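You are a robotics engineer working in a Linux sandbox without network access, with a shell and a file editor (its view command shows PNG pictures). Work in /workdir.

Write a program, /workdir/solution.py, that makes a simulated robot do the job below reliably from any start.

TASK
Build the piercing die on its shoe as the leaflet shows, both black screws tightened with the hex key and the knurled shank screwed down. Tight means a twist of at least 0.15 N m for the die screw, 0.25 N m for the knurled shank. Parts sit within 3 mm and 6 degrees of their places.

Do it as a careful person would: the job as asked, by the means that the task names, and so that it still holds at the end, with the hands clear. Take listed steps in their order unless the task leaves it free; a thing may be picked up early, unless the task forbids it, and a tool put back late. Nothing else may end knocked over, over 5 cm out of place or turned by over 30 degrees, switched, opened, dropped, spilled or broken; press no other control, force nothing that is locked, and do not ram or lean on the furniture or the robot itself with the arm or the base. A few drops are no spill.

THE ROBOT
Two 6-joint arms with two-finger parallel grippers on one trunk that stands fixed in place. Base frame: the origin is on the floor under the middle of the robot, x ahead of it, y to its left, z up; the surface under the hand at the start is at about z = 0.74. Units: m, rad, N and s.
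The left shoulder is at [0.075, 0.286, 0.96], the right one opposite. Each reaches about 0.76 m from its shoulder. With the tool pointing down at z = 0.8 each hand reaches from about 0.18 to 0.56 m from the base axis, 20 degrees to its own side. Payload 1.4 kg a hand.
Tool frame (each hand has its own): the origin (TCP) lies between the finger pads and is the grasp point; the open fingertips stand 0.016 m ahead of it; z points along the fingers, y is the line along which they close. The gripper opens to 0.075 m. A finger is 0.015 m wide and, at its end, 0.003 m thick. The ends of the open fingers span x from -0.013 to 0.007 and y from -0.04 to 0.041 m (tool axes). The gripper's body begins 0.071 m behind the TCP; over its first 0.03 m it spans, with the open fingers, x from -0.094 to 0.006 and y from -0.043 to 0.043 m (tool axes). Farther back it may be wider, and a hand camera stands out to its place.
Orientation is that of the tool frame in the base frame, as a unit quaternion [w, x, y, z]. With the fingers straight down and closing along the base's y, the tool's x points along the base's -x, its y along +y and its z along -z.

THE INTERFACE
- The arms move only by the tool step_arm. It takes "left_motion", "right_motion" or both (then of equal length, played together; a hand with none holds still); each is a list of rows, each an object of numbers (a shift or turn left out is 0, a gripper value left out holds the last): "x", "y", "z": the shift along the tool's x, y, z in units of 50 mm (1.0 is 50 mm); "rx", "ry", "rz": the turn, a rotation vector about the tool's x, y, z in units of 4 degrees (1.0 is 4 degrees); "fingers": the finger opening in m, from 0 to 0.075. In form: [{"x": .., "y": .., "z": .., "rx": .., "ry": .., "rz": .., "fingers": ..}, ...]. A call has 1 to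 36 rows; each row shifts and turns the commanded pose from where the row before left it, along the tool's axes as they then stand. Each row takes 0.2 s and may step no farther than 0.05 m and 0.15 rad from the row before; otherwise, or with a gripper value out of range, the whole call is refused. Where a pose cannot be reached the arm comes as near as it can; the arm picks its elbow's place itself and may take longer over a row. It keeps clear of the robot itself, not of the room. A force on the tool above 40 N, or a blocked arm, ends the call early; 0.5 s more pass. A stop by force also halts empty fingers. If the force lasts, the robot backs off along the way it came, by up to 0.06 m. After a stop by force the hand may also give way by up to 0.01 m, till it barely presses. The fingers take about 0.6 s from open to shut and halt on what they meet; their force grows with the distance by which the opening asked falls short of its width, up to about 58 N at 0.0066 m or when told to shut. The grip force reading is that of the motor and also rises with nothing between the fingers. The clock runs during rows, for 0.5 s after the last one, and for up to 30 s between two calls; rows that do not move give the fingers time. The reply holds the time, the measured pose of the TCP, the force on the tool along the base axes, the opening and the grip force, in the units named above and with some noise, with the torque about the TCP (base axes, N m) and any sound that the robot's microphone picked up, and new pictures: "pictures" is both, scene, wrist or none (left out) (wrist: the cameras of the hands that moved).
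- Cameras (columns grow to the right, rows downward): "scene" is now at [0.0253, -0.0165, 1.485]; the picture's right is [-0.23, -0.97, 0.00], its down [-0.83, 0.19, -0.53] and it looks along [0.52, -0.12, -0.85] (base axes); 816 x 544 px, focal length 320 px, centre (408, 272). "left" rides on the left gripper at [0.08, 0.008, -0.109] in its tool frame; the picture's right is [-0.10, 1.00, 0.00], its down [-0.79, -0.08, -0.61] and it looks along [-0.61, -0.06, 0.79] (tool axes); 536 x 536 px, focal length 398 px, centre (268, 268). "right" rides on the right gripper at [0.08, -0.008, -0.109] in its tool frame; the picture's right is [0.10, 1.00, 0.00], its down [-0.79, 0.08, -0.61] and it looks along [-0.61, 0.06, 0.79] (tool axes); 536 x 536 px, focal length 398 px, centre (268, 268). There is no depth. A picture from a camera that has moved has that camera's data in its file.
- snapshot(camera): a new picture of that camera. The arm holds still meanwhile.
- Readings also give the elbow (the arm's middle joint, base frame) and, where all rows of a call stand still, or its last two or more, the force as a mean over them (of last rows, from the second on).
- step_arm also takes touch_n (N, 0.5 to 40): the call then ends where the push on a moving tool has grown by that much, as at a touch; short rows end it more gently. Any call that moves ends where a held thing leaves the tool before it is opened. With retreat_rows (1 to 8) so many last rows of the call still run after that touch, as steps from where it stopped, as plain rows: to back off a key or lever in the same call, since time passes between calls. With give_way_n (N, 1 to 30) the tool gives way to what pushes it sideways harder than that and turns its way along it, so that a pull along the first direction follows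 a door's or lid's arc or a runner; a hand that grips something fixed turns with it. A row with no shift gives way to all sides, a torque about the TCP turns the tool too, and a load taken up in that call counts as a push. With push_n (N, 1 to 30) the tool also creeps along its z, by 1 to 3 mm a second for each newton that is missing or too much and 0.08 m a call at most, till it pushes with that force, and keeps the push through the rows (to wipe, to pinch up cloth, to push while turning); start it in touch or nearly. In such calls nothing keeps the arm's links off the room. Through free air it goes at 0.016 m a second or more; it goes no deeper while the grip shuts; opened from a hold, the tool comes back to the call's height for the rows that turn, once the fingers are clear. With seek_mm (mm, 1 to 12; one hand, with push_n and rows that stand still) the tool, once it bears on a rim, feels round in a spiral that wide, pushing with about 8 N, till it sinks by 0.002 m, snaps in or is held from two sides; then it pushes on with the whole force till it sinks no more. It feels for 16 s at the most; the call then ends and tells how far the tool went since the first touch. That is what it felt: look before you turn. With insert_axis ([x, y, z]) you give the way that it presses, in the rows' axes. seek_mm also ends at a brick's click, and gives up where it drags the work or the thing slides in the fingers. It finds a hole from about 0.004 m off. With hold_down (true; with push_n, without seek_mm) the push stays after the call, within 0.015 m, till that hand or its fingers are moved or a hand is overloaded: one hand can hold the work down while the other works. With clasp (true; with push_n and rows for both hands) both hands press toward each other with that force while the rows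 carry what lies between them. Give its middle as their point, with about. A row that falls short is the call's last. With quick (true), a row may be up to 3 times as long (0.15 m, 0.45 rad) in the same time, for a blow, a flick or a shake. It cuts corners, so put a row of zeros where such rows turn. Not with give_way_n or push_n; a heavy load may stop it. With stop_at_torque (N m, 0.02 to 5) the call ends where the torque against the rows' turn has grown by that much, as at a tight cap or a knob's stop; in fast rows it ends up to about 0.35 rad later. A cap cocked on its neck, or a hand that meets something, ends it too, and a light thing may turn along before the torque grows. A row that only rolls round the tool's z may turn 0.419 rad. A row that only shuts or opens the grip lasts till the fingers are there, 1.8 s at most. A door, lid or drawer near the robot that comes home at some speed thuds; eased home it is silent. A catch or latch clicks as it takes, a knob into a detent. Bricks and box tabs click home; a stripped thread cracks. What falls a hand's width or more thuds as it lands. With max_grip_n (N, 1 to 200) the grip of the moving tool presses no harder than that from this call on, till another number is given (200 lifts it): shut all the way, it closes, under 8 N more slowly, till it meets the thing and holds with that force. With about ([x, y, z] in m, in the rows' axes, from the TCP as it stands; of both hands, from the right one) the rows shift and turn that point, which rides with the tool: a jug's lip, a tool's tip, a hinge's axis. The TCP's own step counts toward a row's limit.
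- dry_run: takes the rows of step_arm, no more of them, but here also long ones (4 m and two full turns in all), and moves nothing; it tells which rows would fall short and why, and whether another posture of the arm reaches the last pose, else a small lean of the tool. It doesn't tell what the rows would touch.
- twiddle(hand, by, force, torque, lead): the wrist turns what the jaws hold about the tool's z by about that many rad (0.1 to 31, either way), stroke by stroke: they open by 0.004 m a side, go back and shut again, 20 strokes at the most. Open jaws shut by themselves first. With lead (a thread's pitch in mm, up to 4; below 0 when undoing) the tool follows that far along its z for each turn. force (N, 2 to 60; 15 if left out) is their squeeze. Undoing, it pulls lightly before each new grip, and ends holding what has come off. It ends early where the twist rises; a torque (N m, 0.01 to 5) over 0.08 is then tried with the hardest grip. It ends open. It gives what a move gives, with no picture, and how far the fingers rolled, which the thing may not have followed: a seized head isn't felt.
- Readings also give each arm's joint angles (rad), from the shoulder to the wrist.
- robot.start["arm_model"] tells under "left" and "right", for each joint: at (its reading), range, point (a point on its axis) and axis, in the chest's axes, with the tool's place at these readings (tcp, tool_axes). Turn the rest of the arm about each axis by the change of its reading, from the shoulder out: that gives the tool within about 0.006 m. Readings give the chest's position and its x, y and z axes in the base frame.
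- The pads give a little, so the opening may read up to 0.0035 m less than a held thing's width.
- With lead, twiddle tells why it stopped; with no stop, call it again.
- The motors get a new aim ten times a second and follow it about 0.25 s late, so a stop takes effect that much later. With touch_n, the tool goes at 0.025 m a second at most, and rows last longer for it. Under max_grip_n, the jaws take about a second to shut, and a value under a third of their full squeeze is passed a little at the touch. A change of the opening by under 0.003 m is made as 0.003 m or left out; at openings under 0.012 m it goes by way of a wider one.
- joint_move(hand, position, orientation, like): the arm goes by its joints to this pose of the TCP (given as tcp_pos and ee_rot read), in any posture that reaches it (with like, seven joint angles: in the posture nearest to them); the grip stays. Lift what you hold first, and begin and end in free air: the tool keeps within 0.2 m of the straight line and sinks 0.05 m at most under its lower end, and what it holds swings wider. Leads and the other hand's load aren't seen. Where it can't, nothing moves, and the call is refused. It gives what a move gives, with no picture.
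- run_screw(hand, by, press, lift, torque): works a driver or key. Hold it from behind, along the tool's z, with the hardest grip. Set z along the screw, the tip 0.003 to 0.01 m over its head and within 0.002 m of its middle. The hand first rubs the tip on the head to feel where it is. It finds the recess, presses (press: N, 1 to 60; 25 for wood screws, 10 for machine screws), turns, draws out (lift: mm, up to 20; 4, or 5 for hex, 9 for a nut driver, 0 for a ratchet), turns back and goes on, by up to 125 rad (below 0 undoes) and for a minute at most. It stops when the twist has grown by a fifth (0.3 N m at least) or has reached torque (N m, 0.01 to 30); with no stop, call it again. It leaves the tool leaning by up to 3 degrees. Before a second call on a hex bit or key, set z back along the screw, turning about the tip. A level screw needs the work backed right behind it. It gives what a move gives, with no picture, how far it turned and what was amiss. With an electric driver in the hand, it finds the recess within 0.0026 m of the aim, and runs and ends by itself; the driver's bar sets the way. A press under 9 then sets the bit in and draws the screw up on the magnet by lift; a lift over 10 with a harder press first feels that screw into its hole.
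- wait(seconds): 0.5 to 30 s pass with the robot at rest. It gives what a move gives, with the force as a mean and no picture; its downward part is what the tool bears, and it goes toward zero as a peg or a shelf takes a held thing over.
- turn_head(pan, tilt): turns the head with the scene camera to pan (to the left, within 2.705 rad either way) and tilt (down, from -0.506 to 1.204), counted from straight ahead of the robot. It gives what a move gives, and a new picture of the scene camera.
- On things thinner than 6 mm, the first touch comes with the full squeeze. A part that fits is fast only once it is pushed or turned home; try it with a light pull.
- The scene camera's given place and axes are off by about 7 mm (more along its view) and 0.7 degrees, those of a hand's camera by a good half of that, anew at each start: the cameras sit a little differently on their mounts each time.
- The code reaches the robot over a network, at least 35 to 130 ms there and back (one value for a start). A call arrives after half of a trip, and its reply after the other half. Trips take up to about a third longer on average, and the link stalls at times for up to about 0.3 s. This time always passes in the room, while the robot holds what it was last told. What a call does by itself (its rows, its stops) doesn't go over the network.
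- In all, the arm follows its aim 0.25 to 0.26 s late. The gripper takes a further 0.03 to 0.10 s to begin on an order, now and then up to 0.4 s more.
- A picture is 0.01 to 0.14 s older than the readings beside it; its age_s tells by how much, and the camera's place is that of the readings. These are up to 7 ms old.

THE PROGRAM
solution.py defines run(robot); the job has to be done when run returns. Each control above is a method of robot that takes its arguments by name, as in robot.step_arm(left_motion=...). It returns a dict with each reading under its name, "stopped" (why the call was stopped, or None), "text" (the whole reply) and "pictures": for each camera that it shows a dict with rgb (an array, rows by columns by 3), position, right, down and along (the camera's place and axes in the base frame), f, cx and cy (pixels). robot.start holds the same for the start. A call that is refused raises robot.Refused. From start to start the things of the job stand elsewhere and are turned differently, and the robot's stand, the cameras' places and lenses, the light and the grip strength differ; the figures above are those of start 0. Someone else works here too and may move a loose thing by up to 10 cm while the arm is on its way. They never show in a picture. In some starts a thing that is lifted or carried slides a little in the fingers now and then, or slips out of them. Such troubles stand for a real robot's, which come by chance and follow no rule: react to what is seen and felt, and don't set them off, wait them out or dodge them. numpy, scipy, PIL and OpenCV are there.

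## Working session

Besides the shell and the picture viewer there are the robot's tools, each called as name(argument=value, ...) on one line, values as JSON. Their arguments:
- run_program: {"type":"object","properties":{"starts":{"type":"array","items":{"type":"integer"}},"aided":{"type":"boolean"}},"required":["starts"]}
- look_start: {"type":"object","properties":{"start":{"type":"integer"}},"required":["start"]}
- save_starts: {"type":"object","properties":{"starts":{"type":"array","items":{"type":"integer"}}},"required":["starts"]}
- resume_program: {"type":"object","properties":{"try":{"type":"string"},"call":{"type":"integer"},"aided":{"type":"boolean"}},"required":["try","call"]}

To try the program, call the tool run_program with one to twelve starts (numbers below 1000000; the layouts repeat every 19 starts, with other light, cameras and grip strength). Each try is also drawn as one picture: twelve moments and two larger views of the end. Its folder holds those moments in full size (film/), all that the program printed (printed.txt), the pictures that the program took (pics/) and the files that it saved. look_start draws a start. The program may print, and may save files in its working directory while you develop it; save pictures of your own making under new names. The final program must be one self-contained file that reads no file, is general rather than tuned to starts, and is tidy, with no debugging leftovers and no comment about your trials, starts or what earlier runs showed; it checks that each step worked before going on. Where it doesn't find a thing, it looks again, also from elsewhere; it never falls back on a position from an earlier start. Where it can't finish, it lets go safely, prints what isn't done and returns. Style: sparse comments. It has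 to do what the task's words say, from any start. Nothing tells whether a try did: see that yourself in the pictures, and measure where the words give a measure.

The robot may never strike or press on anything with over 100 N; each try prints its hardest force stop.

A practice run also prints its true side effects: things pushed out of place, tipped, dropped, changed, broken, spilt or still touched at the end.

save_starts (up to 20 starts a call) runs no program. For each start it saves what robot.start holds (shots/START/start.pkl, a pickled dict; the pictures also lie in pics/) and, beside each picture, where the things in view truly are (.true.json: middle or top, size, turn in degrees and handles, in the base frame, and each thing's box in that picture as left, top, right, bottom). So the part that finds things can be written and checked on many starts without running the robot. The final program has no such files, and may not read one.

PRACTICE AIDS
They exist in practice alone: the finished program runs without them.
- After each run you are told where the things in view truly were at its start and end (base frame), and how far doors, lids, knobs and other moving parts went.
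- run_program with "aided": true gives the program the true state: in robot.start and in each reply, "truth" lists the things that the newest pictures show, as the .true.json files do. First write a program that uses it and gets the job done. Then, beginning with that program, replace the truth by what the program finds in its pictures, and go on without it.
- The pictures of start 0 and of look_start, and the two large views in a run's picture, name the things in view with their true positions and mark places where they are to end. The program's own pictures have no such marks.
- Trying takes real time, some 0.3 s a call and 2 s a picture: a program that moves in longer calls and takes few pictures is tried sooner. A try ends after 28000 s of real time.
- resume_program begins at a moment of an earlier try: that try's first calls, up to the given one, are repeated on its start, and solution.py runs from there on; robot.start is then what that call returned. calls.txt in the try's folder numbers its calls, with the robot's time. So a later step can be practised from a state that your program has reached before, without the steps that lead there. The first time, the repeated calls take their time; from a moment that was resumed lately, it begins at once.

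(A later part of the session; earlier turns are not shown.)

```bash
cd /workdir && cat src/m8_hands.py
```

```text
# ---------------------------------------------------------------- watching one hand with the other

class Watcher(Planner):
    """Measures a part against its hosts with both hand cameras."""

    def vantages(self, arm, points, swept):
        """Poses of the other hand, clear of this one's poses, that give some points a second line of sight."""
        observer = self.partner(arm)
        neighbour = np.vstack([arm.skeleton(T) for T in swept])
        obstacles, screen = Obstacles(self.others()), Obstacles([*self.others(), whole_hand(arm)])
        everything = Obstacles([*self.others(), *(Thing(self.held.kind, T @ self.grip) for T in swept if self.held)])
        clutter = Obstacles([t for t in self.others() if not t.firm])
        cloud, middle, poses = self.cloud(observer, 75), points.mean(0), []
        for _ in range(3000):
            T = self.aim(observer, middle, *self.random.uniform((190, -100, 5, -25), (600, 100, 60, 25)), row=150)
            if (observer.margin(T) > 0.05 and not screen.hidden(points, (T @ observer.eye)[:3, 3]).any()
                    and self.gap(cloud, T, everything) > 20 and apart(observer.skeleton(T), neighbour) > 45):
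                poses.append(T)
                if len(poses) == 100:
                    break
        own = arm.pose @ arm.eye
        rays = np.array([own, *(T @ observer.eye for T in poses)])[:, :3, 3] - middle
        sights = unit(rays) / norm(rays, axis=1)[:, None] * np.sqrt(np.clip(4 * unit(rays)[:, 2:], 0.1, 1))
        sights *= [[1 - 0.9 * clutter.hidden(ring(*middle, 14, 8)[0], middle + ray).mean()] for ray in rays]
        worth = abs(np.cross(sights[:, None], sights)[..., 2])
        local = apply(inverse(own), points)
        sees = (abs(local[:, :2] / local[:, 2:]) < 0.6).all() and not obstacles.hidden(points, own[:3, 3]).any()
        worth[0] *= 2 * (sees and unit(rays[0])[2] > 0.27)
        worth[:, 0] = 0
        while worth.max() > 0:
            pair = [i for i in np.unravel_index(worth.argmax(), worth.shape) if i]
            route = [observer.pose] + [poses[i - 1] for i in pair]
            barred = [i for i, A, B in zip(pair, route, route[1:]) if not self.path(observer, A, B, 75, 0)]
            if not barred:
                note('  vantages', len(poses), [(round(norm(rays[i])), round(np.degrees(np.arctan2(*rays[i, 1::-1]))), round(np.degrees(np.arcsin(unit(rays[i])[2])))) for i in pair], 'barred', (worth.sum(1) + worth.sum(0) == 0).sum())  #dbg
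                return route[1:]
            worth[barred[0]] = worth[:, barred[0]] = 0
        note('  NO vantages')  #dbg
        return []

    def observe(self, arm, vantages, seat):
        """Views of both hands, set right by a seat's hosts. The vantages are visited back and forth."""
        observer, hand = self.partner(arm), whole_hand(arm)
        views = [self.look(arm)]
        for T in vantages:
            if norm(observer.pose[:3, 3] - T[:3, 3]) < 10 or self.approach(observer, T):
                views.append(self.look(observer))
                views[-1].screens = [hand]
        vantages.reverse()
        if self.held:
            self.held.pose = arm.pose @ self.grip
        return self.by_hosts(views, seat)

    def by_hosts(self, views, seat):
        group = Group(seat.hosts, seat.entry)
        for view in views:
            fit = Fit([view], group, group.pose, loose(2, 0.005), self.things, (7, 4, 2, 2))
            if fit.share < 0.65 and fit.count > 20:
                wide = wide_fit([view], group, group.pose, loose(3.5, 0.005), self.things, self.random)
                note('   widehost', fit.share, wide.share, (wide.pose - fit.pose)[:3, 3])  #dbg
                fit = wide if wide.share > fit.share + 0.1 else fit
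            view.play = (2 if view is views[0] else 3.5) * np.eye(3)
            if fit.share > 0.45 and fit.count > 20:
                view.pose = group.pose @ inverse(fit.pose) @ view.pose
                view.play = np.linalg.cholesky(fit.covariance[:3, :3] + 0.1 * np.eye(3))
            elif fit.count > 20: shot(self, view, 'nohost', *seat.hosts)  #dbg
            note('   host', view.arm.name, fit.share, fit.count, untwist(inverse(group.pose) @ fit.pose) * [1, 1, 1, 57, 57, 57], norm(view.play, axis=1))  #dbg
        return views

    def fit_in_hand(self, views, tool, grip, doubt=1.0):
        return wide_fit(views, self.held, tool @ grip, doubt * slipping(grip), self.others(), self.random)

    def fits_along(self, views, tool, fit, direction, distances):
        """Fits of the held thing from places along a line in the tool's frame."""
        grip, start = inverse(tool) @ fit.poses[0], np.r_[np.zeros(6), fit.plays]
        return [Fit(views, self.held, tool @ shift(*distance * direction) @ grip, slipping(grip) / 2, self.others(), (3, 2, 2), start)
                for distance in distances]

    def track(self, views):
        """Sets right how the held thing sits in the fingers, and where the hand is. The first view is its own.

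        Returns the share of its outline that was found.
        """
        arm, thing = self.holder, self.held
        tool = views[0].pose @ inverse(arm.eye)
        fit = self.fit_in_hand(views, tool, self.grip, self.doubt)
        for sunk in (0, 5, 10) if fit.share < 0.78 else ():
            slid = self.fit_in_hand(views, shift(z=-sunk) @ tool, self.grip, 1 if sunk else 2.5)
            if slid.share > fit.share + 0.1 and slid.share * slid.count > 1.15 * fit.share * fit.count + 8:
                note('  SLID', sunk, fit.share, fit.count, slid.share, slid.count, (slid.pose - fit.pose)[:3, 3])  #dbg
                fit = slid
        if thing.kind == 'pillar' and fit.pose[2, 2] > 0.8:  # its sides look the same when it has sunk
            slid = max(self.fits_along(views, tool, fit, -self.grip[:3, 2], range(4, 64, 4)), key=lambda fit: fit.surplus)
            note('   axial', fit.surplus, slid.surplus, (slid.pose - fit.pose)[:3, 3])  #dbg
            fit = slid if slid.surplus > fit.surplus + 5 else fit
        if fit.support < 0.5 and len(views) > 1:  # the hand's own camera barely sees depth
            ray = unit((apply(self.grip, UP * thing.shape.height / 2) - arm.eye[:3, 3]) * (1, 0, 1))
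            rivals = self.fits_along(views, tool, fit, ray, (-2, 2, -4, 4, -6, 6))
            was = fit  #dbg
            fit = max((f for f in rivals if f.share > 0.42 and f.support > fit.support + 0.18), key=lambda f: f.support, default=fit)
            if fit is not was: note('  DEPTH', was.share, was.support, fit.share, fit.support, (fit.pose - was.pose)[:3, 3])  #dbg
        before = arm.pose @ self.grip  #dbg
        if fit.share > 0.4:
            self.grip, self.doubt = inverse(tool) @ fit.poses[0], 0.6
            arm.astray = arm.astray + fit.pose[:3, 3] - (arm.pose @ self.grip)[:3, 3]
        thing.pose = arm.pose @ self.grip
        note('   track', len(views), fit.share, fit.count, fit.pose[:3, 3] - before[:3, 3], 'arm', arm.astray, np.sqrt(fit.covariance.diagonal()[:3]) if fit.share else '')  #dbg
        for view, T in zip(views, fit.poses): shot(self, view, 'track', Thing(thing.kind, T))  #dbg
        return fit.share


# ---------------------------------------------------------------- handling parts

# Where a part is tried when it lands on the rim of its hole.
PECKS = [(r * np.cos(a), r * np.sin(a)) for r, count in ((0, 2), (1.8, 6), (3.6, 10))
         for a in np.arange(count) * 2 * np.pi / count + r]


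class Handler(Watcher):
    """Picks parts up and sets them down."""

    def descend(self, arm, goal, point, offsets, tolerance=5.0):
        """Steps down through offsets from a pose, steering a point of the tool back over its place.

        Returns the pose that has to be asked for to get there.
        """
        trim = np.zeros(3)
        for _ in range(3):
            for offset in offsets:
                stopped = self.slide(arm, shift(*trim + offset) @ goal, 10)
                miss = apply(goal, point) + offset - apply(arm.pose, point)
                if stopped or miss[2] < -5.5 and arm.force[2] > 6:
                    note('   blocked', miss, offset, arm.force)  #dbg
                    raise Trouble(f'the {arm.name} hand lands on something')
                trim += 0.7 * np.clip(miss, -4, 4)
            note('   miss', miss)  #dbg
            if norm(miss[:2]) < tolerance:
                break
        if norm(miss) > 10:
            raise Trouble(f'the {arm.name} hand does not get to its place')
        return shift(*trim) @ goal

    def way_down(self, thing, stance, goal):
        """Offsets for the way down to a grip; they give way to what leaves a finger little room."""
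        cloud, across = self.cloud(stance.arm, stance.opening), unit(goal[:3, 1] * (1, 1, 0))
        points, walls, part = apply(goal, cloud[:, :3]), Obstacles(self.others(thing)), Obstacles([thing])

        def room(offset):
            return min(4.5, (walls.distance(points + offset, 60) - cloud[:, 3]).min(), part.distance(points + offset).min() + 1.5)

        steps = np.outer((min(norm(stance.away), 20), 10, 4, 0), unit(stance.away))
        offsets = [max((step + y * across for y in (0, -1, 1, -2, 2, -3, 3, -4, 4)), key=room) for step in steps]
        if min(map(room, offsets)) < -2.5:
            raise Trouble(f'the {thing.kind} lies too close to something')
        return [offsets[0] - steps[0] + stance.away, *offsets]

    def press_down(self, arm, goal, point, step=6.0):
        """Lowers the tool to a pose, or till it bears on something. Returns how far a point of it is short."""
        level, free = apply(goal, point)[2], min(arm.force[2], 3)
        height = short = apply(arm.pose, point)[2] - level
        while True:
            height = max(min(short - step, height - 2), -1)
            stopped = self.follow(arm, [shift(z=height) @ goal], 3)
            short = apply(arm.pose, point)[2] - level
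            if stopped or height == -1 or short - height > step * (0.7 if arm.force[2] > free + 4 else 1.6):
                note('   down', short, height, apply(arm.pose, point)[:2] - apply(goal, point)[:2], 'F', arm.force, free)  #dbg
                return short

    def spot(self, thing, view):
        """Finds a part anew near where it was."""
        others = self.others(thing)
        evidence = [Evidence(view, self.bench, [t for t in self.fixed() if t is not thing])]
        guess = Guess(thing.kind, thing.pose, evidence, others).search(8, rad(16)).or_reversed()
        if guess.quality < 0.8:
            rival = Guess(thing.kind, thing.pose, evidence, others).search(24, rad(40))
            guess = rival if rival.quality > max(guess.quality + 0.3, 0.7) else guess
        pose = guess.thing.pose
        fit = Fit([view], thing, pose, sliding(thing, pose, 1.5, 0.05, 0.5), others, (4, 3, 2, 2))
        if guess.quality < 0.5:
            rival = wide_fit([view], thing, thing.pose, sliding(thing, thing.pose, 2, 0.05, 0.5), others, self.random)
            fit = max(fit, rival, key=lambda fit: fit.share)
        note('  spot', thing.kind, 'q', guess.quality, guess.cover, 'share', fit.share, fit.count, guess.thing.middle - thing.middle, fit.moved if fit.share else '')  #dbg
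        shot(self, view, 'spot', Thing(thing.kind, fit.pose if fit.share > 0.4 else pose))  #dbg
        if guess.quality < 0.25 and fit.share <= 0.4:
            raise Lost(thing, 'is not where it was')
        thing.pose = fit.pose if fit.share > 0.4 else pose

    def sight(self, thing, view):
        """Sets a hand right by its view of a part whose place is known. Returns whether that was seen."""
        others, view.play = self.others(thing), 2 * np.eye(3)
        lean = 0.02 * (thing.kind == 'key') * np.eye(6)[:, 3:5]
        fit = wide_fit([view], thing, thing.pose, np.c_[sliding(thing, thing.pose, 0.5, 0.03), lean], others, self.random)
        note('  sight', thing.kind, fit.share, fit.count, fit.pose[:3, 3] - fit.poses[0][:3, 3])  #dbg
        shot(self, view, 'spot', Thing(thing.kind, fit.poses[0]))  #dbg
        if fit.share > 0.4:
            view.arm.astray = view.arm.astray + thing.pose[:3, 3] - fit.poses[0][:3, 3]
        return fit.share > 0.3

    def look_down(self, arm, thing, near):
        """A steep view of a part, from a place near a pose."""
        obstacles, screen, cloud = Obstacles(self.others()), Obstacles(self.others(thing)), self.cloud(arm, 75)
        points, best = apply(thing.pose, thing.shape.skin[::5]), (np.inf, None)
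        for _ in range(600):
            T = self.aim(arm, thing.middle, *self.random.uniform((190, -70, -10, -15), (400, 70, 45, 15)))
            eye = (T @ arm.eye)[:3, 3]
            cost = (norm(eye - thing.middle) / 60 + 20 * max(0.75 - unit(eye - thing.middle)[2], 0)
                    + norm(untwist(inverse(near) @ T)[3:]))
            if cost < best[0] and arm.margin(T) > 0.05 and self.gap(cloud, T, obstacles) > 20:
                best = min(best, (cost + 8 * screen.hidden(points, eye).mean(), T), key=lambda choice: choice[0])
        if best[1] is not None:
            self.approach(arm, best[1])
        return self.look(arm)

    def pick(self, thing, stance):
        arm, hold = stance.arm, stance.hold
        variant, hover = inverse(thing.pose) @ stance.part, shift(*stance.away) @ stance.tool
        eye, pinch = (hover @ arm.eye)[:3, 3], apply(stance.tool, hold.pinch)
        around = pinch + np.vstack([np.eye(3)[:2], -np.eye(3)[:2]]) * 10
        poor = unit(eye - pinch)[2] < 0.5 or Obstacles(self.others(thing)).hidden(around, eye).sum() > 1
        stowed = thing.kind == 'key' and stance.seat.hosts
        self.use(arm)
        if poor and not stowed:
            self.spot(thing, self.look_down(arm, thing, hover))
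        clouds = {w: self.cloud(arm, w) for w in np.minimum(stance.opening + np.array((10, 20)), 75)}
        roomy = [w for w, cloud in clouds.items()
                 if min(self.gap(cloud, hover, Obstacles(self.others())), self.berth(arm, cloud, hover)) > 5]
        self.travel(arm, hover, max(roomy, default=stance.opening))
        (self.sight if poor or stowed else self.spot)(thing, self.look(arm))
        thing.pose = thing.pose @ variant
        stance.astray = (arm.astray + (stance.part - thing.pose)[:3, 3]).clip(-4, 4)
        goal = thing.pose @ hold.askew(stance.skew)
        if norm(goal[:3, :3] - stance.tool[:3, :3]) > 0.7 or norm((goal - stance.tool)[:3, 3]) > 13 or arm.margin(goal) < -0.03:
            raise Trouble(f'the {thing.kind} lies otherwise than it seemed')
        start, *offsets = self.way_down(thing, stance, goal)
        if np.any(np.array(offsets)[:, :2]): note('  aside', norm(np.array(offsets)[:, :2], axis=1))  #dbg
        self.slide(arm, shift(*start) @ goal, fingers=stance.opening)
        self.descend(arm, goal, (0, 0, 10), offsets)
        self.stay(arm, 1, fingers=0)
        note('  grip', arm.width, hold.width, untwist(inverse(goal) @ arm.pose) * [1, 1, 1, 57, 57, 57])  #dbg
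        if not -3.6 < arm.width - hold.width < 1:
            self.let_go(arm, stance)
            raise Lost(thing, 'did not come between the fingers')
        slip = untwist(inverse(arm.pose) @ goal) * (1, 0, 1, 0, 1, 0)
        self.holder, self.held, self.clamp = arm, thing, arm.width
        self.grip, self.doubt = twist(slip) @ inverse(hold.pose), 1.0
        self.slide(arm, shift(z=max(stance.rise, 35)) @ goal, 8)
        if stance.skew:
            view = self.look(arm)
            grips = [twist(slip) @ inverse(hold.askew(angle)) for angle in np.linspace(0, stance.skew, 4)]
            shares = [self.fit_in_hand([view], arm.pose, grip).share for grip in grips]
            note('  skew', stance.skew, np.array(shares))  #dbg
            if max(shares) > shares[0] + 0.1:
                self.grip = grips[np.argmax(shares)]
                raise Trouble(f'the {thing.kind} sits askew in the fingers')
        if thing.kind == 'pillar' and stance.seat.hosts:
            self.track([self.look(arm)])
            self.doubt = 1.0

    def let_go(self, arm, stance):
        if self.held:
            self.send(arm, [shift(z=1) @ arm.reading])
            self.held.pose = arm.pose @ self.grip
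        self.holder = self.held = None
        self.stay(arm, 1, fingers=stance.opening)
        self.slide(arm, shift(*rot_z(stance.turn)[:3, :3] @ stance.away) @ arm.pose)

    def insert(self, stance):
        """Puts the held part into or onto its hosts. Returns the vantages from which that was watched."""
        arm, seat = stance.arm, stance.seat
        hover = shift(z=stance.rise) @ stance.part @ inverse(self.grip)
        self.travel(arm, hover)
        arm.astray, jams = stance.astray, 0
        vantages = self.vantages(arm, seat.entry + np.outer((4, 12), UP), [hover, stance.tool])
        for attempt, (x, y) in enumerate(PECKS):
            if self.track(self.observe(arm, vantages, seat)) < 0.33 and attempt > 2:
                break
            foot, goal = self.grip[:3, 3], shift(x, y) @ stance.part @ inverse(self.grip)
            goal = self.descend(arm, goal, foot, np.outer(seat.depth + np.array((9, 5, 2.5)), UP), 1.2)
            short = self.push_in(stance, goal, vantages)
            jams += short < seat.depth
            if short < min(6, seat.depth - stance.drop - 7) or jams == 3:
                return vantages
            note('  PECK', x, y, short)  #dbg
            self.slide(arm, shift(z=seat.depth + 10) @ goal)
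        raise Trouble(f'the {self.held.kind} does not go in')

    def push_in(self, stance, goal, vantages):
        """Lowers the held part, and looks where the feel leaves a doubt. Returns how far it stuck short, or inf."""
        arm, seat, kind = stance.arm, stance.seat, self.held.kind
        short = stance.drop + self.press_down(arm, shift(z=stance.drop) @ goal, self.grip[:3, 3])
        if short > seat.depth - 2:
            return np.inf
        if short < min(stance.drop + 3, seat.depth - 10) and kind not in ('shank', 'key'):
            return 0
        self.track(self.observe(arm, vantages, seat))
        foot = self.held.pose[:3, 3] - seat.entry
        note('  foot', foot)  #dbg
        if foot[2] > (-13 if kind == 'key' else -4) or norm(foot[:2]) > (1.8 if kind == 'shank' else 3 if foot[2] > -7 else 7):
            return np.inf
        short = foot[2] + seat.depth - stance.drop
        if short < 4 or kind == 'shank':
            return 0
        for i, (x, y) in enumerate(PECKS[1:8 if foot[2] < -12 else 2]):
            goal = shift(2 * x, 2 * y, stance.drop) @ stance.part @ inverse(self.grip)
            if i:
                self.slide(arm, shift(z=foot[2] + seat.depth - stance.drop + 6) @ goal, 4)
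            if (short := self.press_down(arm, goal, self.grip[:3, 3], 7 if i else 9)) < 4.5:
                break
        return short

    def centre(self, stance, vantages):
        """Shifts the held part, which has play in its seat, till it rests in the middle."""
        for _ in range(3):
            self.track(self.observe(stance.arm, vantages, stance.seat))
            note('  centre', (self.held.pose - stance.part)[:3, 3])  #dbg
            if norm((self.held.pose - stance.part)[:2, 3]) < 1.1:
                return
            self.land(stance, 0.8)

    def land(self, stance, tolerance=5.0):
        arm, foot = stance.arm, self.grip[:3, 3]
        goal = self.descend(arm, stance.part @ inverse(self.grip), foot, np.outer((9, 6, 4), UP), tolerance)
        self.press_down(arm, goal, foot)

    def set_down(self, stance):
        """Brings the held part to a seat and lets go."""
        thing, arm, seat = self.held, stance.arm, stance.seat
        self.use(arm)
        if seat.hosts:
            vantages = self.insert(stance)
            if thing.kind == 'plate':
                self.centre(stance, vantages)
        else:
            self.travel(arm, shift(z=stance.rise) @ stance.part @ inverse(self.grip))
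            self.track([self.look(arm)])
            self.land(stance)
        if stance.turn:
            self.follow(arm, [about(seat.entry, a) @ arm.pose for a in np.linspace(0, stance.turn, 8)], 15)
        self.let_go(arm, stance)
        thing.pose, thing.seat = seat.pose, seat
        if thing.kind == 'key' and seat.hosts:
            thing.pose = about(seat.entry, stance.turn) @ stance.part
            self.check_key(arm)
        elif seat.hosts:
            self.inspect(thing, self.observe(arm, vantages, seat))

    def check_key(self, arm):
        self.use(arm)
        if not self.sight(self.key, self.look_down(arm, self.key, arm.pose)):
            raise Lost(self.key, 'does not stand in its hole')

    def lay_down(self, rest):
        """Sets the held part on a free place, the same way up as in a pose in which it rested."""
        arm, thing, hold = self.holder, self.held, Hold(inverse(self.grip), (0, 0, 0), self.clamp, 0)
        rest = shift(*-rest[:2, 3], -apply(rest, thing.shape.vertices)[:, 2].min()) @ rest
        opening, obstacles = min(self.clamp + 15, 75), Obstacles(self.others())
        cloud = self.cloud(arm, opening)

        def ease(tool):
            margin = min(arm.margin(tool), arm.margin(shift(z=40) @ tool), 0.3)
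            if margin < 0:
                return margin
            gap = (obstacles.distance(apply(tool, cloud[:, :3]), 80) - cloud[:, 3]).min()
            return min(margin, gap / 40, self.berth(arm, cloud, tool) / 60)

        tool = max((flat(x, y, rad(yaw)) @ rest @ hold.pose for x, y in self.free_places(thing, 12) for yaw in range(0, 360, 15)), key=ease)
        note('  lay down', tool[:3, 3], ease(tool))  #dbg
        if ease(tool) < 0:
            raise Trouble(f'there is no place for the {thing.kind}')
        self.set_down(Stance(Seat(tool @ self.grip), arm, hold, tool, 40, 0, opening, 0))

    def inspect(self, thing, views):
        """Checks that a part that was let go sits in its seat. A bad verdict needs a second look."""
        seat, play = thing.seat, 0.5 if thing.shape.round else 2
        poses = [shift(z=z) @ seat.pose for z in (0, *np.arange(5, seat.depth + 3, 4))]
        for second in (False, True):
            if second:
                top = ring(*thing.pose[:2, 3], thing.pose[2, 3] + thing.shape.height + 2, 13, 6)[0]
                views = self.by_hosts(self.sweep(top, 3), seat) or views
            fits = [Fit(views, thing, T, sliding(thing, T, play, 0.02, 1.5), self.others(thing), (4, 3, 2, 2)) for T in poses]
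            best = max(fits, key=lambda fit: fit.share + 0.12 * (fit is fits[0]))
            off = best.pose[:3, 3] - seat.pose[:3, 3]
            note('  inspect', thing.kind, best.share, best.count, off, np.degrees(wrap(yaw_of(best.pose) - yaw_of(seat.pose))), [round(float(f.share), 2) for f in fits][:6], self.near(Thing(thing.kind, seat.pose)))  #dbg
            for view, T in zip(views, best.poses): shot(self, view, 'seat', Thing(thing.kind, T))  #dbg
            gone = best.share < 0.35 and fits[0].count > 30
            thing.pose = best.pose if not gone and (off[2] > 3.5 or not thing.shape.round) else seat.pose
            if not gone and off[2] < 3.5 and norm(off[:2]) < 3:
                return
            note('DOUBT')  #dbg
        if gone:
            raise Lost(thing, 'is not in its place')
        raise Trouble(f'the {thing.kind} does not sit right')
```

```bash
cd /workdir && cat src/m4d_parts.py src/m4_edges.py
```

```text
# ---------------------------------------------------------------- recognising parts

# Tones relative to the wood, as mixtures of (weight, mean, spread). Each colour has two looks: where it
# mirrors the room and where it mirrors the bench.
BACKGROUND = [(0.8, (0, 0, 0), (0.08, 0.05, 0.025)), (0.2, (-0.2, 0, 0), (0.2, 0.08, 0.04))]
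LOOKS = {
    'steel': ([(1, (0.1, -0.55, -0.05), (0.4, 0.25, 0.07))], [(1, (-0.2, 0.0, 0), (0.17, 0.1, 0.04))]),
    'polished': ([(1, (0.1, -0.55, -0.05), (0.4, 0.25, 0.07))],
                 [(0.4, (-0.2, 0, 0), (0.17, 0.1, 0.04)), (0.6, (0.05, -0.35, 0), (0.17, 0.13, 0.04))]),
    'black': ([(1, (-0.9, -0.6, -0.05), (0.45, 0.2, 0.08))], [(1, (-1.3, -0.3, 0), (0.4, 0.25, 0.08))]),
    'brass': ([(1, (-0.3, 0.7, 0.3), (0.45, 0.35, 0.14))], [(1, (-0.7, 1.1, 0.35), (0.3, 0.4, 0.15))]),
    'bronze': ([(1, (-0.3, 0.6, 0.02), (0.45, 0.35, 0.11))], [(1, (-0.8, 1.2, 0.08), (0.3, 0.45, 0.18))]),
    'blue': ([(1, (-0.4, -1.7, 0), (0.6, 0.4, 0.15))], [(1, (-0.9, -1.6, 0), (0.6, 0.4, 0.15))]),
    'grey': ([(1, (-0.1, -0.65, -0.03), (0.35, 0.13, 0.05))], [(1, (-0.7, -0.2, 0), (0.3, 0.2, 0.05))]),
    'bright': ([(1, (0.4, -0.6, -0.03), (0.3, 0.13, 0.05))], [(1, (-0.3, -0.1, 0), (0.25, 0.15, 0.05))]),
    'hole': ([(1, (-1, 0, 0), (0.7, 0.5, 0.15))],) * 2,
    'cream': ([(1, (0.4, -0.4, 0), (0.2, 0.1, 0.05))], [(1, (0, -0.3, 0), (0.25, 0.15, 0.05))]),
    'red': ([(1, (-0.5, 0.9, -0.7), (0.35, 0.4, 0.2))],) * 2,
}
TONE_LOW, TONE_STEP, TONE_BINS = np.array([-2.8, -3.0, -1.3]), np.array([0.08, 0.05, 0.03]), (52, 110, 75)


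def tone_index(tones):
    bins = np.clip((tones - TONE_LOW) / TONE_STEP + 0.5, 0, np.subtract(TONE_BINS, 1)).astype(np.int32)
    return (bins[..., 0] * TONE_BINS[1] + bins[..., 1]) * TONE_BINS[2] + bins[..., 2]


def likelihood_table(mixture, floor):
    table = np.full(TONE_BINS, floor)
    for weight, mean, spread in mixture:
        a, b, c = (np.exp(-0.5 * ((low + step * np.arange(n) - m) / s) ** 2) / s / 2.507
                   for low, step, n, m, s in zip(TONE_LOW, TONE_STEP, TONE_BINS, mean, spread))
        table += weight * a[:, None, None] * b[:, None] * c
    return np.log(table).ravel().astype(np.float32)


EMPTY = likelihood_table(BACKGROUND, 0.03)
TABLES = np.array([likelihood_table(look, 0.02) for colour in COLOURS for look in LOOKS[colour]])
USUAL = np.array([np.exp(t) @ np.clip(t - EMPTY, -4, 4) / np.exp(t).sum() for t in TABLES]).clip(0.1)


class Evidence:
    """For each pixel of a view: how much likelier it shows a part's colour than the bare top behind it."""

    def __init__(self, view, bench, things):
        self.view = view
        tones = log_tones(view.image)
        labels = np.zeros(view.free.shape, np.uint8)
        x, y = np.meshgrid(*(np.arange(n, dtype=np.float32) for n in labels.shape[::-1]))
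        ground = view.on_plane(np.dstack([x, y]), 0)[..., :2]
        reach = np.hypot(ground[..., 0] - 60, abs(ground[..., 1]) - 300)
        sides = bench[[1, 3]] - bench[0]
        margins = (0.5 - abs((ground - bench[0]) @ np.linalg.inv(sides) - 0.5)) * norm(sides, axis=1)
        labels[(margins.min(-1) > 20) & (reach < 790)] = 1
        self.tops = {1: None}
        for number, thing in enumerate(sorted(things, key=lambda t: t.top or t.pose[2, 3] + t.shape.height), 2):
            for solid in thing.shape.solids:
                self.paint(labels, apply(thing.pose, solid.vertices), 0, 14 if thing.kind == 'trunk' else 3)
            if thing.top:
                slab = thing.shape.solids[0]
                self.paint(labels, apply(thing.pose, slab.section(slab.half[2], 4)), number, 0)
                for x, y, z, radius in thing.shape.holes:
                    self.paint(labels, apply(thing.pose, ring(x, y, z, radius + 1)[0]), 0, 2)
                self.tops[number] = thing
        labels *= view.free
        small, few = tones[2::4, 2::4], labels[2::4, 2::4]
        if (few == 1).sum() > 1500 or view.arm.wood is None:
            tone = wood_tone(small[few == 1])
            view.arm.wood = view.arm.wood if tone is None else tone
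        wood = self.local_tone(small, few == 1, view.arm.wood if view.arm.wood is not None else (4.8, 0.6, 0.05))
        behind = wood.copy()
        for number in np.unique(few[few > 1]):
            there = labels == number
            behind[there] = self.local_tone(small, few == number, np.median(small[few == number], 0))[there]
        self.index = tone_index(tones - wood)
        self.empty = EMPTY[tone_index(tones - behind)].astype(np.float16)
        self.labels, self.valid = labels, labels > 0

    def local_tone(self, small, chosen, usual):
        change = small - usual
        weight = (chosen & (abs(change) < (0.6, 0.25, 0.1)).all(-1)).astype(np.float32)
        mean = cv2.GaussianBlur(change * weight[..., None], (0, 0), 7) / (cv2.GaussianBlur(weight, (0, 0), 7)[..., None] + 0.02)
        return cv2.resize((mean + usual).astype(np.float32), self.view.free.shape[::-1])

    def paint(self, image, points, value, border):
        local = apply(inverse(self.view.pose), points)
        ahead, behind = local[local[:, 2] >= 20], local[local[:, 2] < 20]
        if len(ahead):
            cut = [a + (b - a) * (a[2] - 20) / (a[2] - b[2]) for a in ahead for b in behind]
            hull = cv2.convexHull(np.round(self.view.pixels(np.vstack([ahead, *cut]))).astype(np.int32))
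            cv2.fillConvexPoly(image, hull, value)
            if border:
                cv2.polylines(image, [hull], True, value, 2 * border)

    def odds(self, looks, rows, columns):
        return np.clip(TABLES[looks, self.index[rows, columns]] - self.empty[rows, columns], -4, 4) * self.valid[rows, columns]

    def over(self, support, look):
        """An image of the log odds where a support is behind, and of that mask."""
        mask = self.valid & np.isin(self.labels, [n for n, top in self.tops.items() if top is support])
        return np.dstack([self.odds(look, slice(None), slice(None)) * mask, mask]).astype(np.float32)

    def at(self, points, looks):
        """Log odds at points of the world, and whether they tell anything."""
        columns, rows = np.moveaxis(np.clip(self.view.project(points) + 0.5, 0, len(self.valid) - 1).astype(int), -1, 0)
        return self.odds(looks, rows, columns), self.valid[rows, columns]


def visible_surface(eye, thing, obstacles):
    """Points of a thing that face the eye, with their projected areas and looks."""
    points = apply(thing.pose, thing.shape.points)
    normals, to_eye = thing.shape.normals @ thing.pose[:3, :3].T, unit(eye - points)
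    area = (normals * to_eye).sum(1)
    mirrored = 2 * area * normals[:, 2] / (normals ** 2).sum(1) - to_eye[:, 2]
    seen = area > 0
    seen[seen] = ~obstacles.hidden(points[seen], eye)
    return points[seen], area[seen], 2 * thing.shape.colours[seen] + (mirrored[seen] < -0.1)


class Guess:
    """A thing at a pose, weighed against the evidence of some views."""

    def __init__(self, kind, pose, evidence, others, most=5):
        self.thing, self.others = Thing(kind, pose), others
        middle = self.thing.middle
        probes = apply(pose, self.thing.shape.points[::9])
        ranked = [(e.at(probes, 0)[1].mean() ** 2 / norm(e.view.pose[:3, 3] - middle), e) for e in evidence]
        self.evidence = [e for worth, e in sorted(ranked, key=lambda r: -r[0])[:most] if worth > 0]
        self.weigh()

    def weigh(self, moves=np.eye(4)[None], most=400):
        """Makes the best of some moves in the world."""
        obstacles = Obstacles([self.thing, *self.others])
        total, usual, cover = np.zeros((3, len(moves)))
        for e in self.evidence:
            points, area, looks = visible_surface(e.view.pose[:3, 3], self.thing, obstacles)
            stride = len(points) // most + 1
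            points, area, looks = points[::stride], area[::stride] * stride, looks[::stride]
            odds, valid = e.at(points @ moves[:, :3, :3].transpose(0, 2, 1) + moves[:, None, :3, 3], looks)
            total += odds @ area
            usual += valid @ (area * USUAL[looks])
            cover += valid @ (area * USUAL[looks]) / max(area @ USUAL[looks], 1)
        best = total.argmax()
        self.thing.pose = moves[best] @ self.thing.pose
        self.total, self.cover = total[best], cover[best]
        self.score, self.quality = self.total / (self.cover + 0.3), self.total / (usual[best] + 30)
        return self

    def search(self, span, turn):
        """Slides and turns it on its support, from coarse to fine."""
        shape = self.thing.shape
        upright = shape.round and abs(self.thing.pose[2, 2]) > 0.99
        step, swivel = max(span / 4, 0.5), min(turn / 2, rad(20 if shape.round else 12))
        while step > 0.4:
            offsets = np.arange(-span, span + 0.01, step)
            yaws = [0] if upright or not turn else np.arange(-turn, turn + 1e-6, swivel)
            middle = self.thing.middle
            turns = np.array([about(middle, yaw) for yaw in yaws])
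            moves = np.repeat(turns, len(offsets) ** 2, 0)
            moves[:, :2, 3] += np.tile(list(product(offsets, offsets)), (len(turns), 1))
            self.weigh(moves, max(40, 15000 // len(moves)))
            span, step, turn, swivel = step, step / 2, turn and swivel, swivel / 2
        return self.weigh()

    def or_reversed(self):
        """The better of this guess and, for a lying part, the one with the ends swapped."""
        thing = self.thing
        if abs(thing.pose[2, 2]) > 0.9 or thing.kind in REVERSIBLE:
            return self
        pose = about(thing.middle, np.pi) @ thing.pose
        rival = Guess(thing.kind, pose, self.evidence, self.others, 8).search(thing.shape.height / 4, rad(20))
        return max(self, rival, key=lambda guess: guess.score)

    def overlaps(self, other):
        a, b = self.thing, other.thing
        return norm(a.middle - b.middle) < 170 and Obstacles([a]).distance(apply(b.pose, b.shape.skin)).min() < -1.5


def peaks(evidence, support, look, z, box, blur):
    """Places at height z inside a box (x0, y0, x1, y1) where the views agree on a look."""
    size = (int((box[2] - box[0]) / 2), int((box[3] - box[1]) / 2))
    total = np.zeros((*size[::-1], 2), np.float32)
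    for e in evidence:
        T, view = inverse(e.view.pose) @ shift(box[0], box[1], z), e.view
        camera = np.array([[view.f, 0, view.centre[0]], [0, view.f, view.centre[1]], [0, 0, 1]])
        total += cv2.warpPerspective(e.over(support, look), camera @ T[:3, [0, 1, 3]] * (2, 2, 1), size,
                                     flags=cv2.INTER_LINEAR | cv2.WARP_INVERSE_MAP)
    mean = cv2.GaussianBlur(total[..., 0] / (total[..., 1] + 1.2), (0, 0), blur / 2)
    reach = int(blur) * 2 + 5
    rows, columns = np.nonzero((mean == cv2.dilate(mean, np.ones((reach, reach)))) & (mean > 0.2))
    order = np.argsort(-mean[rows, columns])[:3 if support else 7]
    return np.c_[columns[order], rows[order]] * 2 + box[:2]


def guesses(kind, evidence, things, box, supports):
    """Likely poses of a kind of part: on a support (None is the bench), or in a hole of the rack."""
    shape, found = SHAPES[kind], []
    obstacles = Obstacles(things)
    for tilt, support in product(RESTS[kind], supports):
        thing = Thing(kind, shift(z=support.top if support else 0) @ resting(kind, tilt))
        points, area, looks = visible_surface(1000 * UP, thing, Obstacles([thing]))
        look = np.bincount(looks, area * USUAL[looks]).argmax()
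        anchor = np.average(points[looks == look], 0, area[looks == look])
        blur = np.sqrt(area[looks == look].sum()) / 3.5
        for x, y in peaks(evidence, support, look, anchor[2], box, blur):
            span = 5 + blur / 2 + norm(anchor[:2])
            guess = Guess(kind, shift(x, y) @ thing.pose, evidence, things, 4)
            guess = guess.search(span, np.pi if shape.round else np.pi / 2).or_reversed()
            borne = not support or Obstacles([support]).distance(np.r_[guess.thing.middle[:2], support.top][None])[0] < 3
            if borne and obstacles.distance(apply(guess.thing.pose, shape.skin)).min() > -4:
                found.append(guess)
    foot = shape.solids[0]
    for rack in (t for t in things if t.kind == ('stand' if kind == 'key' else 'rack') and foot.round):
        for x, y, z, radius in rack.shape.holes:
            pose = rack.pose @ shift(x, y, max(6, z - 2 * foot.half[2]))
            if foot.half[0] < radius and (pose[:2, 3] > box[:2]).all() and (pose[:2, 3] < box[2:]).all():
                guess = Guess(kind, pose, evidence, things, 4)
                if guess.quality > 0:
                    found.append(guess.search(max(radius - foot.half[0], 2), np.pi / 2))
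    return [g for g in found if g.quality > 0.15]


def best_set(candidates, wanted):
    """The guesses that together explain the most, in the wanted numbers and clear of each other."""
    clashes = [[g in pair for g in candidates] for pair in combinations(candidates, 2) if Guess.overlaps(*pair)]
    kinds = [[g.thing.kind == kind for g in candidates] for kind in wanted]
    limits = (np.array(clashes + kinds, float), 0, [1] * len(clashes) + list(wanted.values()))
    chosen = milp([-g.total for g in candidates], integrality=1, bounds=(0, 1), constraints=limits).x
    return list(compress(candidates, chosen > 0.5))


def recognise(wanted, evidence, things, box, supports=(None,)):
    """The best explanation of the evidence by the wanted numbers of parts. Uses the evidence up."""
    left, found = dict(wanted), []
    for group in (('key', 'plate', 'block', 'shank', 'spring', 'bush', 'button'), ('pillar', 'punch', 'screw', 'pin')):
        known = things + [g.thing for g in found]
        candidates = [Guess(kind, g.thing.pose, evidence, known, 8) for kind in group if left.get(kind)
                      for g in guesses(kind, evidence, known, box, supports)]
        while candidates := [g for g in candidates if left[g.thing.kind] and g.quality > 0.3 and g.cover > 0.6]:
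            best = max(best_set(candidates, left), key=lambda g: g.score * g.quality * min(g.cover, 3))
            note('  part', best.thing.kind, best.thing.middle, round(np.degrees(np.arccos(best.thing.pose[2, 2]))), best.quality, round(best.score), best.cover)  #dbg
            found.append(best)
            left[best.thing.kind] -= 1
            floor = apply(best.thing.pose, best.thing.shape.vertices)[:, 2].min()
            for e, solid in product(evidence, best.thing.shape.solids):
                corners = apply(best.thing.pose, solid.vertices)
                shadow = np.c_[corners[:, :2], np.full(len(corners), floor)]
                e.paint(e.valid.view(np.uint8), np.vstack([corners, shadow]), 0, 3)
            candidates = [g.weigh() if norm(g.thing.middle - best.thing.middle) < 150 else g for g in candidates
                          if g is not best and not best.overlaps(g)]
    return found


# ---------------------------------------------------------------- edge fitting

def edge_points(view, thing, pose, others):
    """Points and tangents, in the thing's frame, of the edges that the view should show."""
    if isinstance(thing, Group):
        return thing.edges(view, pose, others)
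    to_camera = inverse(view.pose) @ pose
    eye = inverse(to_camera)[:3, 3]
    shape = thing.shape
    step = max(4 * norm(eye) / view.f, shape.radius / 22)
    lines = []
    if shape.round or thing.kind in ('key', 'stand'):
        for solid in shape.solids:
            hull = cv2.convexHull(view.pixels(apply(to_camera, solid.vertices)).astype(np.float32), returnPoints=False)
            lines.append(polygon(solid.vertices[hull[:, 0]], step))
    if thing.kind != 'key':
        top = shape.solids[-1 if shape.round else 0]
        steepness = (eye[2] - top.pose[2, 3] - top.half[2]) / norm(eye)
        if steepness > (0.2 if shape.round else 0.14):
            lines.append(polygon(top.section(top.half[2], top.chamfer), step))
            lines += [ring(*hole, 20) for hole in shape.holes if steepness > 0.2]
    if not lines:
        return np.zeros((0, 3)), np.zeros((0, 3))
    points, tangents = (np.vstack(column) for column in zip(*lines))
    if thing.kind == 'spring':  # its coil ends lie under its full height
        points[:, 2] = points[:, 2].clip(3, shape.height - 3)
    world = apply(pose, points)
    seen = view.shows(view.project(world))
    seen &= ~Obstacles([Thing(thing.kind, pose), *others, *view.screens]).hidden(world, view.pose[:3, 3])
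    return points[seen], tangents[seen]


def find_edges(image, pixels, normals, reach):
    """Offset along each normal to the strongest edge nearby, and its strength."""
    s = np.arange(-reach - 1, reach + 1.01, 0.5)
    profile = sample(image, pixels[:, None] + s[:, None] * normals[:, None])
    slope, s = norm(profile[:, 2:] - profile[:, :-2], axis=2), s[1:-1]
    k = np.argmax((slope * np.exp(-0.5 * (s / reach) ** 2))[:, 1:-1], 1) + 1
    a, b, c = (slope[np.arange(len(k)), k + j] for j in (-1, 0, 1))
    return s[k] + 0.5 * np.clip(0.5 * (a - c) / np.minimum(a - 2 * b + c, -1e-6), -1, 1), b


class Group:
    """Things that keep their places to each other, in the frame of a point near them."""
    kind = None

    def __init__(self, members, point):
        self.members, self.pose = members, shift(*point)

    def edges(self, view, pose, others):
        lines = []
        for thing in self.members:
            local = inverse(self.pose) @ thing.pose
            points, tangents = edge_points(view, thing, pose @ local, [t for t in others if t is not thing])
            lines.append((apply(local, points), tangents @ local[:3, :3].T))
        return (np.vstack(column) for column in zip(*lines))


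def motions(views, thing, pose, freedom):
    """How a thing moves in each view, and last in the world: by its freedom, and by each camera's play."""
    count = freedom.shape[1]
    ways = np.zeros((len(views) + 1, 6, count + 3 * len(views)))
    ways[..., :count] = freedom
    for i, view in enumerate(views):
        columns, play = slice(count + 3 * i, count + 3 * i + 3), pose[:3, :3].T @ view.play
        ways[i, :3, columns] -= play
        if view.carries is thing:
            ways[:, :3, columns] += play
    return ways


class Fit:
    """A thing's pose fitted to edges in some views.

    The pose moves along the columns of freedom (twists in the thing's frame, each as long as its
    expected error). Gives the share of edge points that were matched, the support that the views
    after the first one lend, and the information gained.
    """

    def __init__(self, views, thing, pose, freedom, others=(), reaches=(6, 4, 2, 2), start=0.0):
        ways = motions(views, thing, pose, freedom)
        size = ways.shape[2]
        moved = np.zeros(size) + start
        self.poses, self.share, self.support = [pose @ twist(x) for x in ways @ moved], 0.0, 0.0
        images = [view.image for view in views]
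        for reach in reaches:
            terms = [self.match(*seen, thing, others, reach) for seen in zip(views, images, self.poses)]
            J, offsets, strength = (np.concatenate(column) for column in zip(*terms))
            self.count = len(offsets)
            if self.count < 12:
                self.share = self.support = 0.0
                break
            # Blur makes a part look a little thicker or thinner, in each view by its own amount.
            swell = np.repeat(0.4 * (thing.kind in PARTS) * np.eye(len(views)), [len(term[1]) for term in terms], 0)
            A = np.c_[np.vstack([term[0] @ way for term, way in zip(terms, ways)]), swell]
            step = np.zeros(A.shape[1])
            for scale in (reach / 1.5, reach / 3, reach / 5, reach / 5):
                weights = np.clip(strength / 6 - 0.4, 0, 1) / (scale ** 2 + (offsets - A @ step) ** 2) / 4
                covariance = np.linalg.inv(A.T * weights @ A + np.eye(len(step)))
                step = covariance @ (A.T * weights @ offsets - np.pad(moved, (0, len(views))))
            moved += step[:size]
            self.poses = [T @ twist(x) for T, x in zip(self.poses, ways @ step[:size])]
            matched = (abs(offsets - A @ step) < 0.8) & (strength > 4)
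            later = matched[len(terms[0][1]):]
            self.share, self.support = matched.mean(), later.sum() / (len(later) + 5)
            self.information, self.covariance = J.T * weights @ J, ways[-1] @ covariance[:size, :size] @ ways[-1].T
        self.pose, self.plays = self.poses[-1], moved[freedom.shape[1]:]
        self.surplus = (self.share - 0.45) * self.count
        self.moved = moved[:freedom.shape[1]]  #dbg

    @staticmethod
    def match(view, image, pose, thing, others, reach):
        points, tangents = edge_points(view, thing, pose, others)
        T = inverse(view.pose) @ pose
        local = apply(T, points)
        pixels = view.pixels(local)
        normals = unit(view.pixels(apply(T, points + 0.1 * tangents)) - pixels)[:, ::-1] * (-1, 1)
        offsets, strength = find_edges(image, pixels, normals, reach)
        depth = np.maximum(local[:, 2:], 1)
        pull = np.c_[normals, -(normals * local[:, :2] / depth).sum(1)] * view.f / depth @ T[:3, :3]
        return np.c_[pull, np.cross(points, pull)], offsets, strength


def wide_fit(views, thing, pose, freedom, others, random):
    """The better of the fits from a pose and from the most promising one farther off."""
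    ways, outlines = motions(views, thing, pose, freedom), []
    for view in views:
        points, tangents = (a[::2] for a in edge_points(view, thing, pose, others))
        along = unit(view.project(apply(pose, points + 0.1 * tangents)) - view.project(apply(pose, points)))
        outlines.append((points, 1.5 * along[:, ::-1] * (-1, 1), cv2.GaussianBlur(view.image, (0, 0), 1)))
    best = np.zeros(ways.shape[2])
    for block in (slice(freedom.shape[1]), slice(freedom.shape[1], None)) * 2:
        draws = np.tile(best, (1200, 1))
        draws[1:, block] = random.normal(size=draws[1:, block].shape) * random.uniform(0.3, 3, (1199, 1))
        score = -1.5 * (draws ** 2).sum(1)
        for view, way, (points, across, image) in zip(views, ways, outlines):
            moves = (draws @ way.T)[:, None]
            pixels = view.project(apply(pose, points + moves[..., :3] + np.cross(moves[..., 3:], points)))
            score += np.minimum(norm(sample(image, pixels + across) - sample(image, pixels - across), axis=2), 30).sum(1)
        best = draws[score.argmax()]
    near, far = (Fit(views, thing, pose, freedom, others, (reach, 3, 2, 2), start) for reach, start in ((6, 0), (3, best)))
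    note('    wide', near.share, near.count, far.share, far.count)  #dbg
    return far if far.share * far.count ** 0.5 > 1.03 * near.share * near.count ** 0.5 else near


def freedom(pose, *motions):
    """Twists in a thing's frame for motions in the world: (direction, size) or (axis, size, point)."""
    columns = [np.r_[np.multiply(m[0], m[1]), 0, 0, 0] if len(m) == 2
               else m[1] * np.r_[np.cross(m[2], m[0]), m[0]] for m in motions]
    return adjoint(inverse(pose)) @ np.array(columns).T


def sliding(thing, pose, mm, angle, lift=0.01):
    middle = apply(pose, UP * thing.shape.height / 2)
    return freedom(pose, ((1, 0, 0), mm), ((0, 1, 0), mm), (UP, lift), (UP, angle, middle))


def slipping(grip):
    """The ways in which a held thing may sit otherwise in the fingers."""
    return adjoint(inverse(grip) @ shift(z=8)) @ np.diag([1.5, 0.5, 1.5, 0.006, 0.025, 0.006])


def loose(mm, angle):
    return np.diag([mm] * 3 + [angle] * 3)


def register(view, thing, others, span):
    """Fits the pose of a big thing that may lie span pixels from where it is expected."""
    if span < 8:
        return Fit([view], thing, thing.pose, loose(3, 0.015), others, (span, 3, 2, 2))
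    image = view.image
    slope = np.sqrt((cv2.Sobel(image, -1, 1, 0) ** 2 + cv2.Sobel(image, -1, 0, 1) ** 2).sum(2))
    slope = cv2.GaussianBlur(np.minimum(slope, 100), (0, 0), 2) * view.free
    offsets = np.mgrid[-span:span + 1:2, -span:span + 1:2].reshape(2, -1).T
    fits = []
    for turn in (0, -0.05, 0.05) if span > 25 else (0,):
        pose = thing.pose @ rot_z(turn)
        points = edge_points(view, thing, pose, others)[0]
        if len(points):
            best = offsets[sample(slope, view.project(apply(pose, points)) + offsets[:, None]).mean(1).argmax()]
            pose = shift(*view.pose[:3, :2] @ best * apply(inverse(view.pose), pose[:3, 3])[2] / view.f) @ pose
        fits.append(Fit([view], thing, pose, loose(15, 0.05), others, (8, 6, 4, 3, 2, 2)))
    return max(fits, key=lambda fit: fit.share)
```

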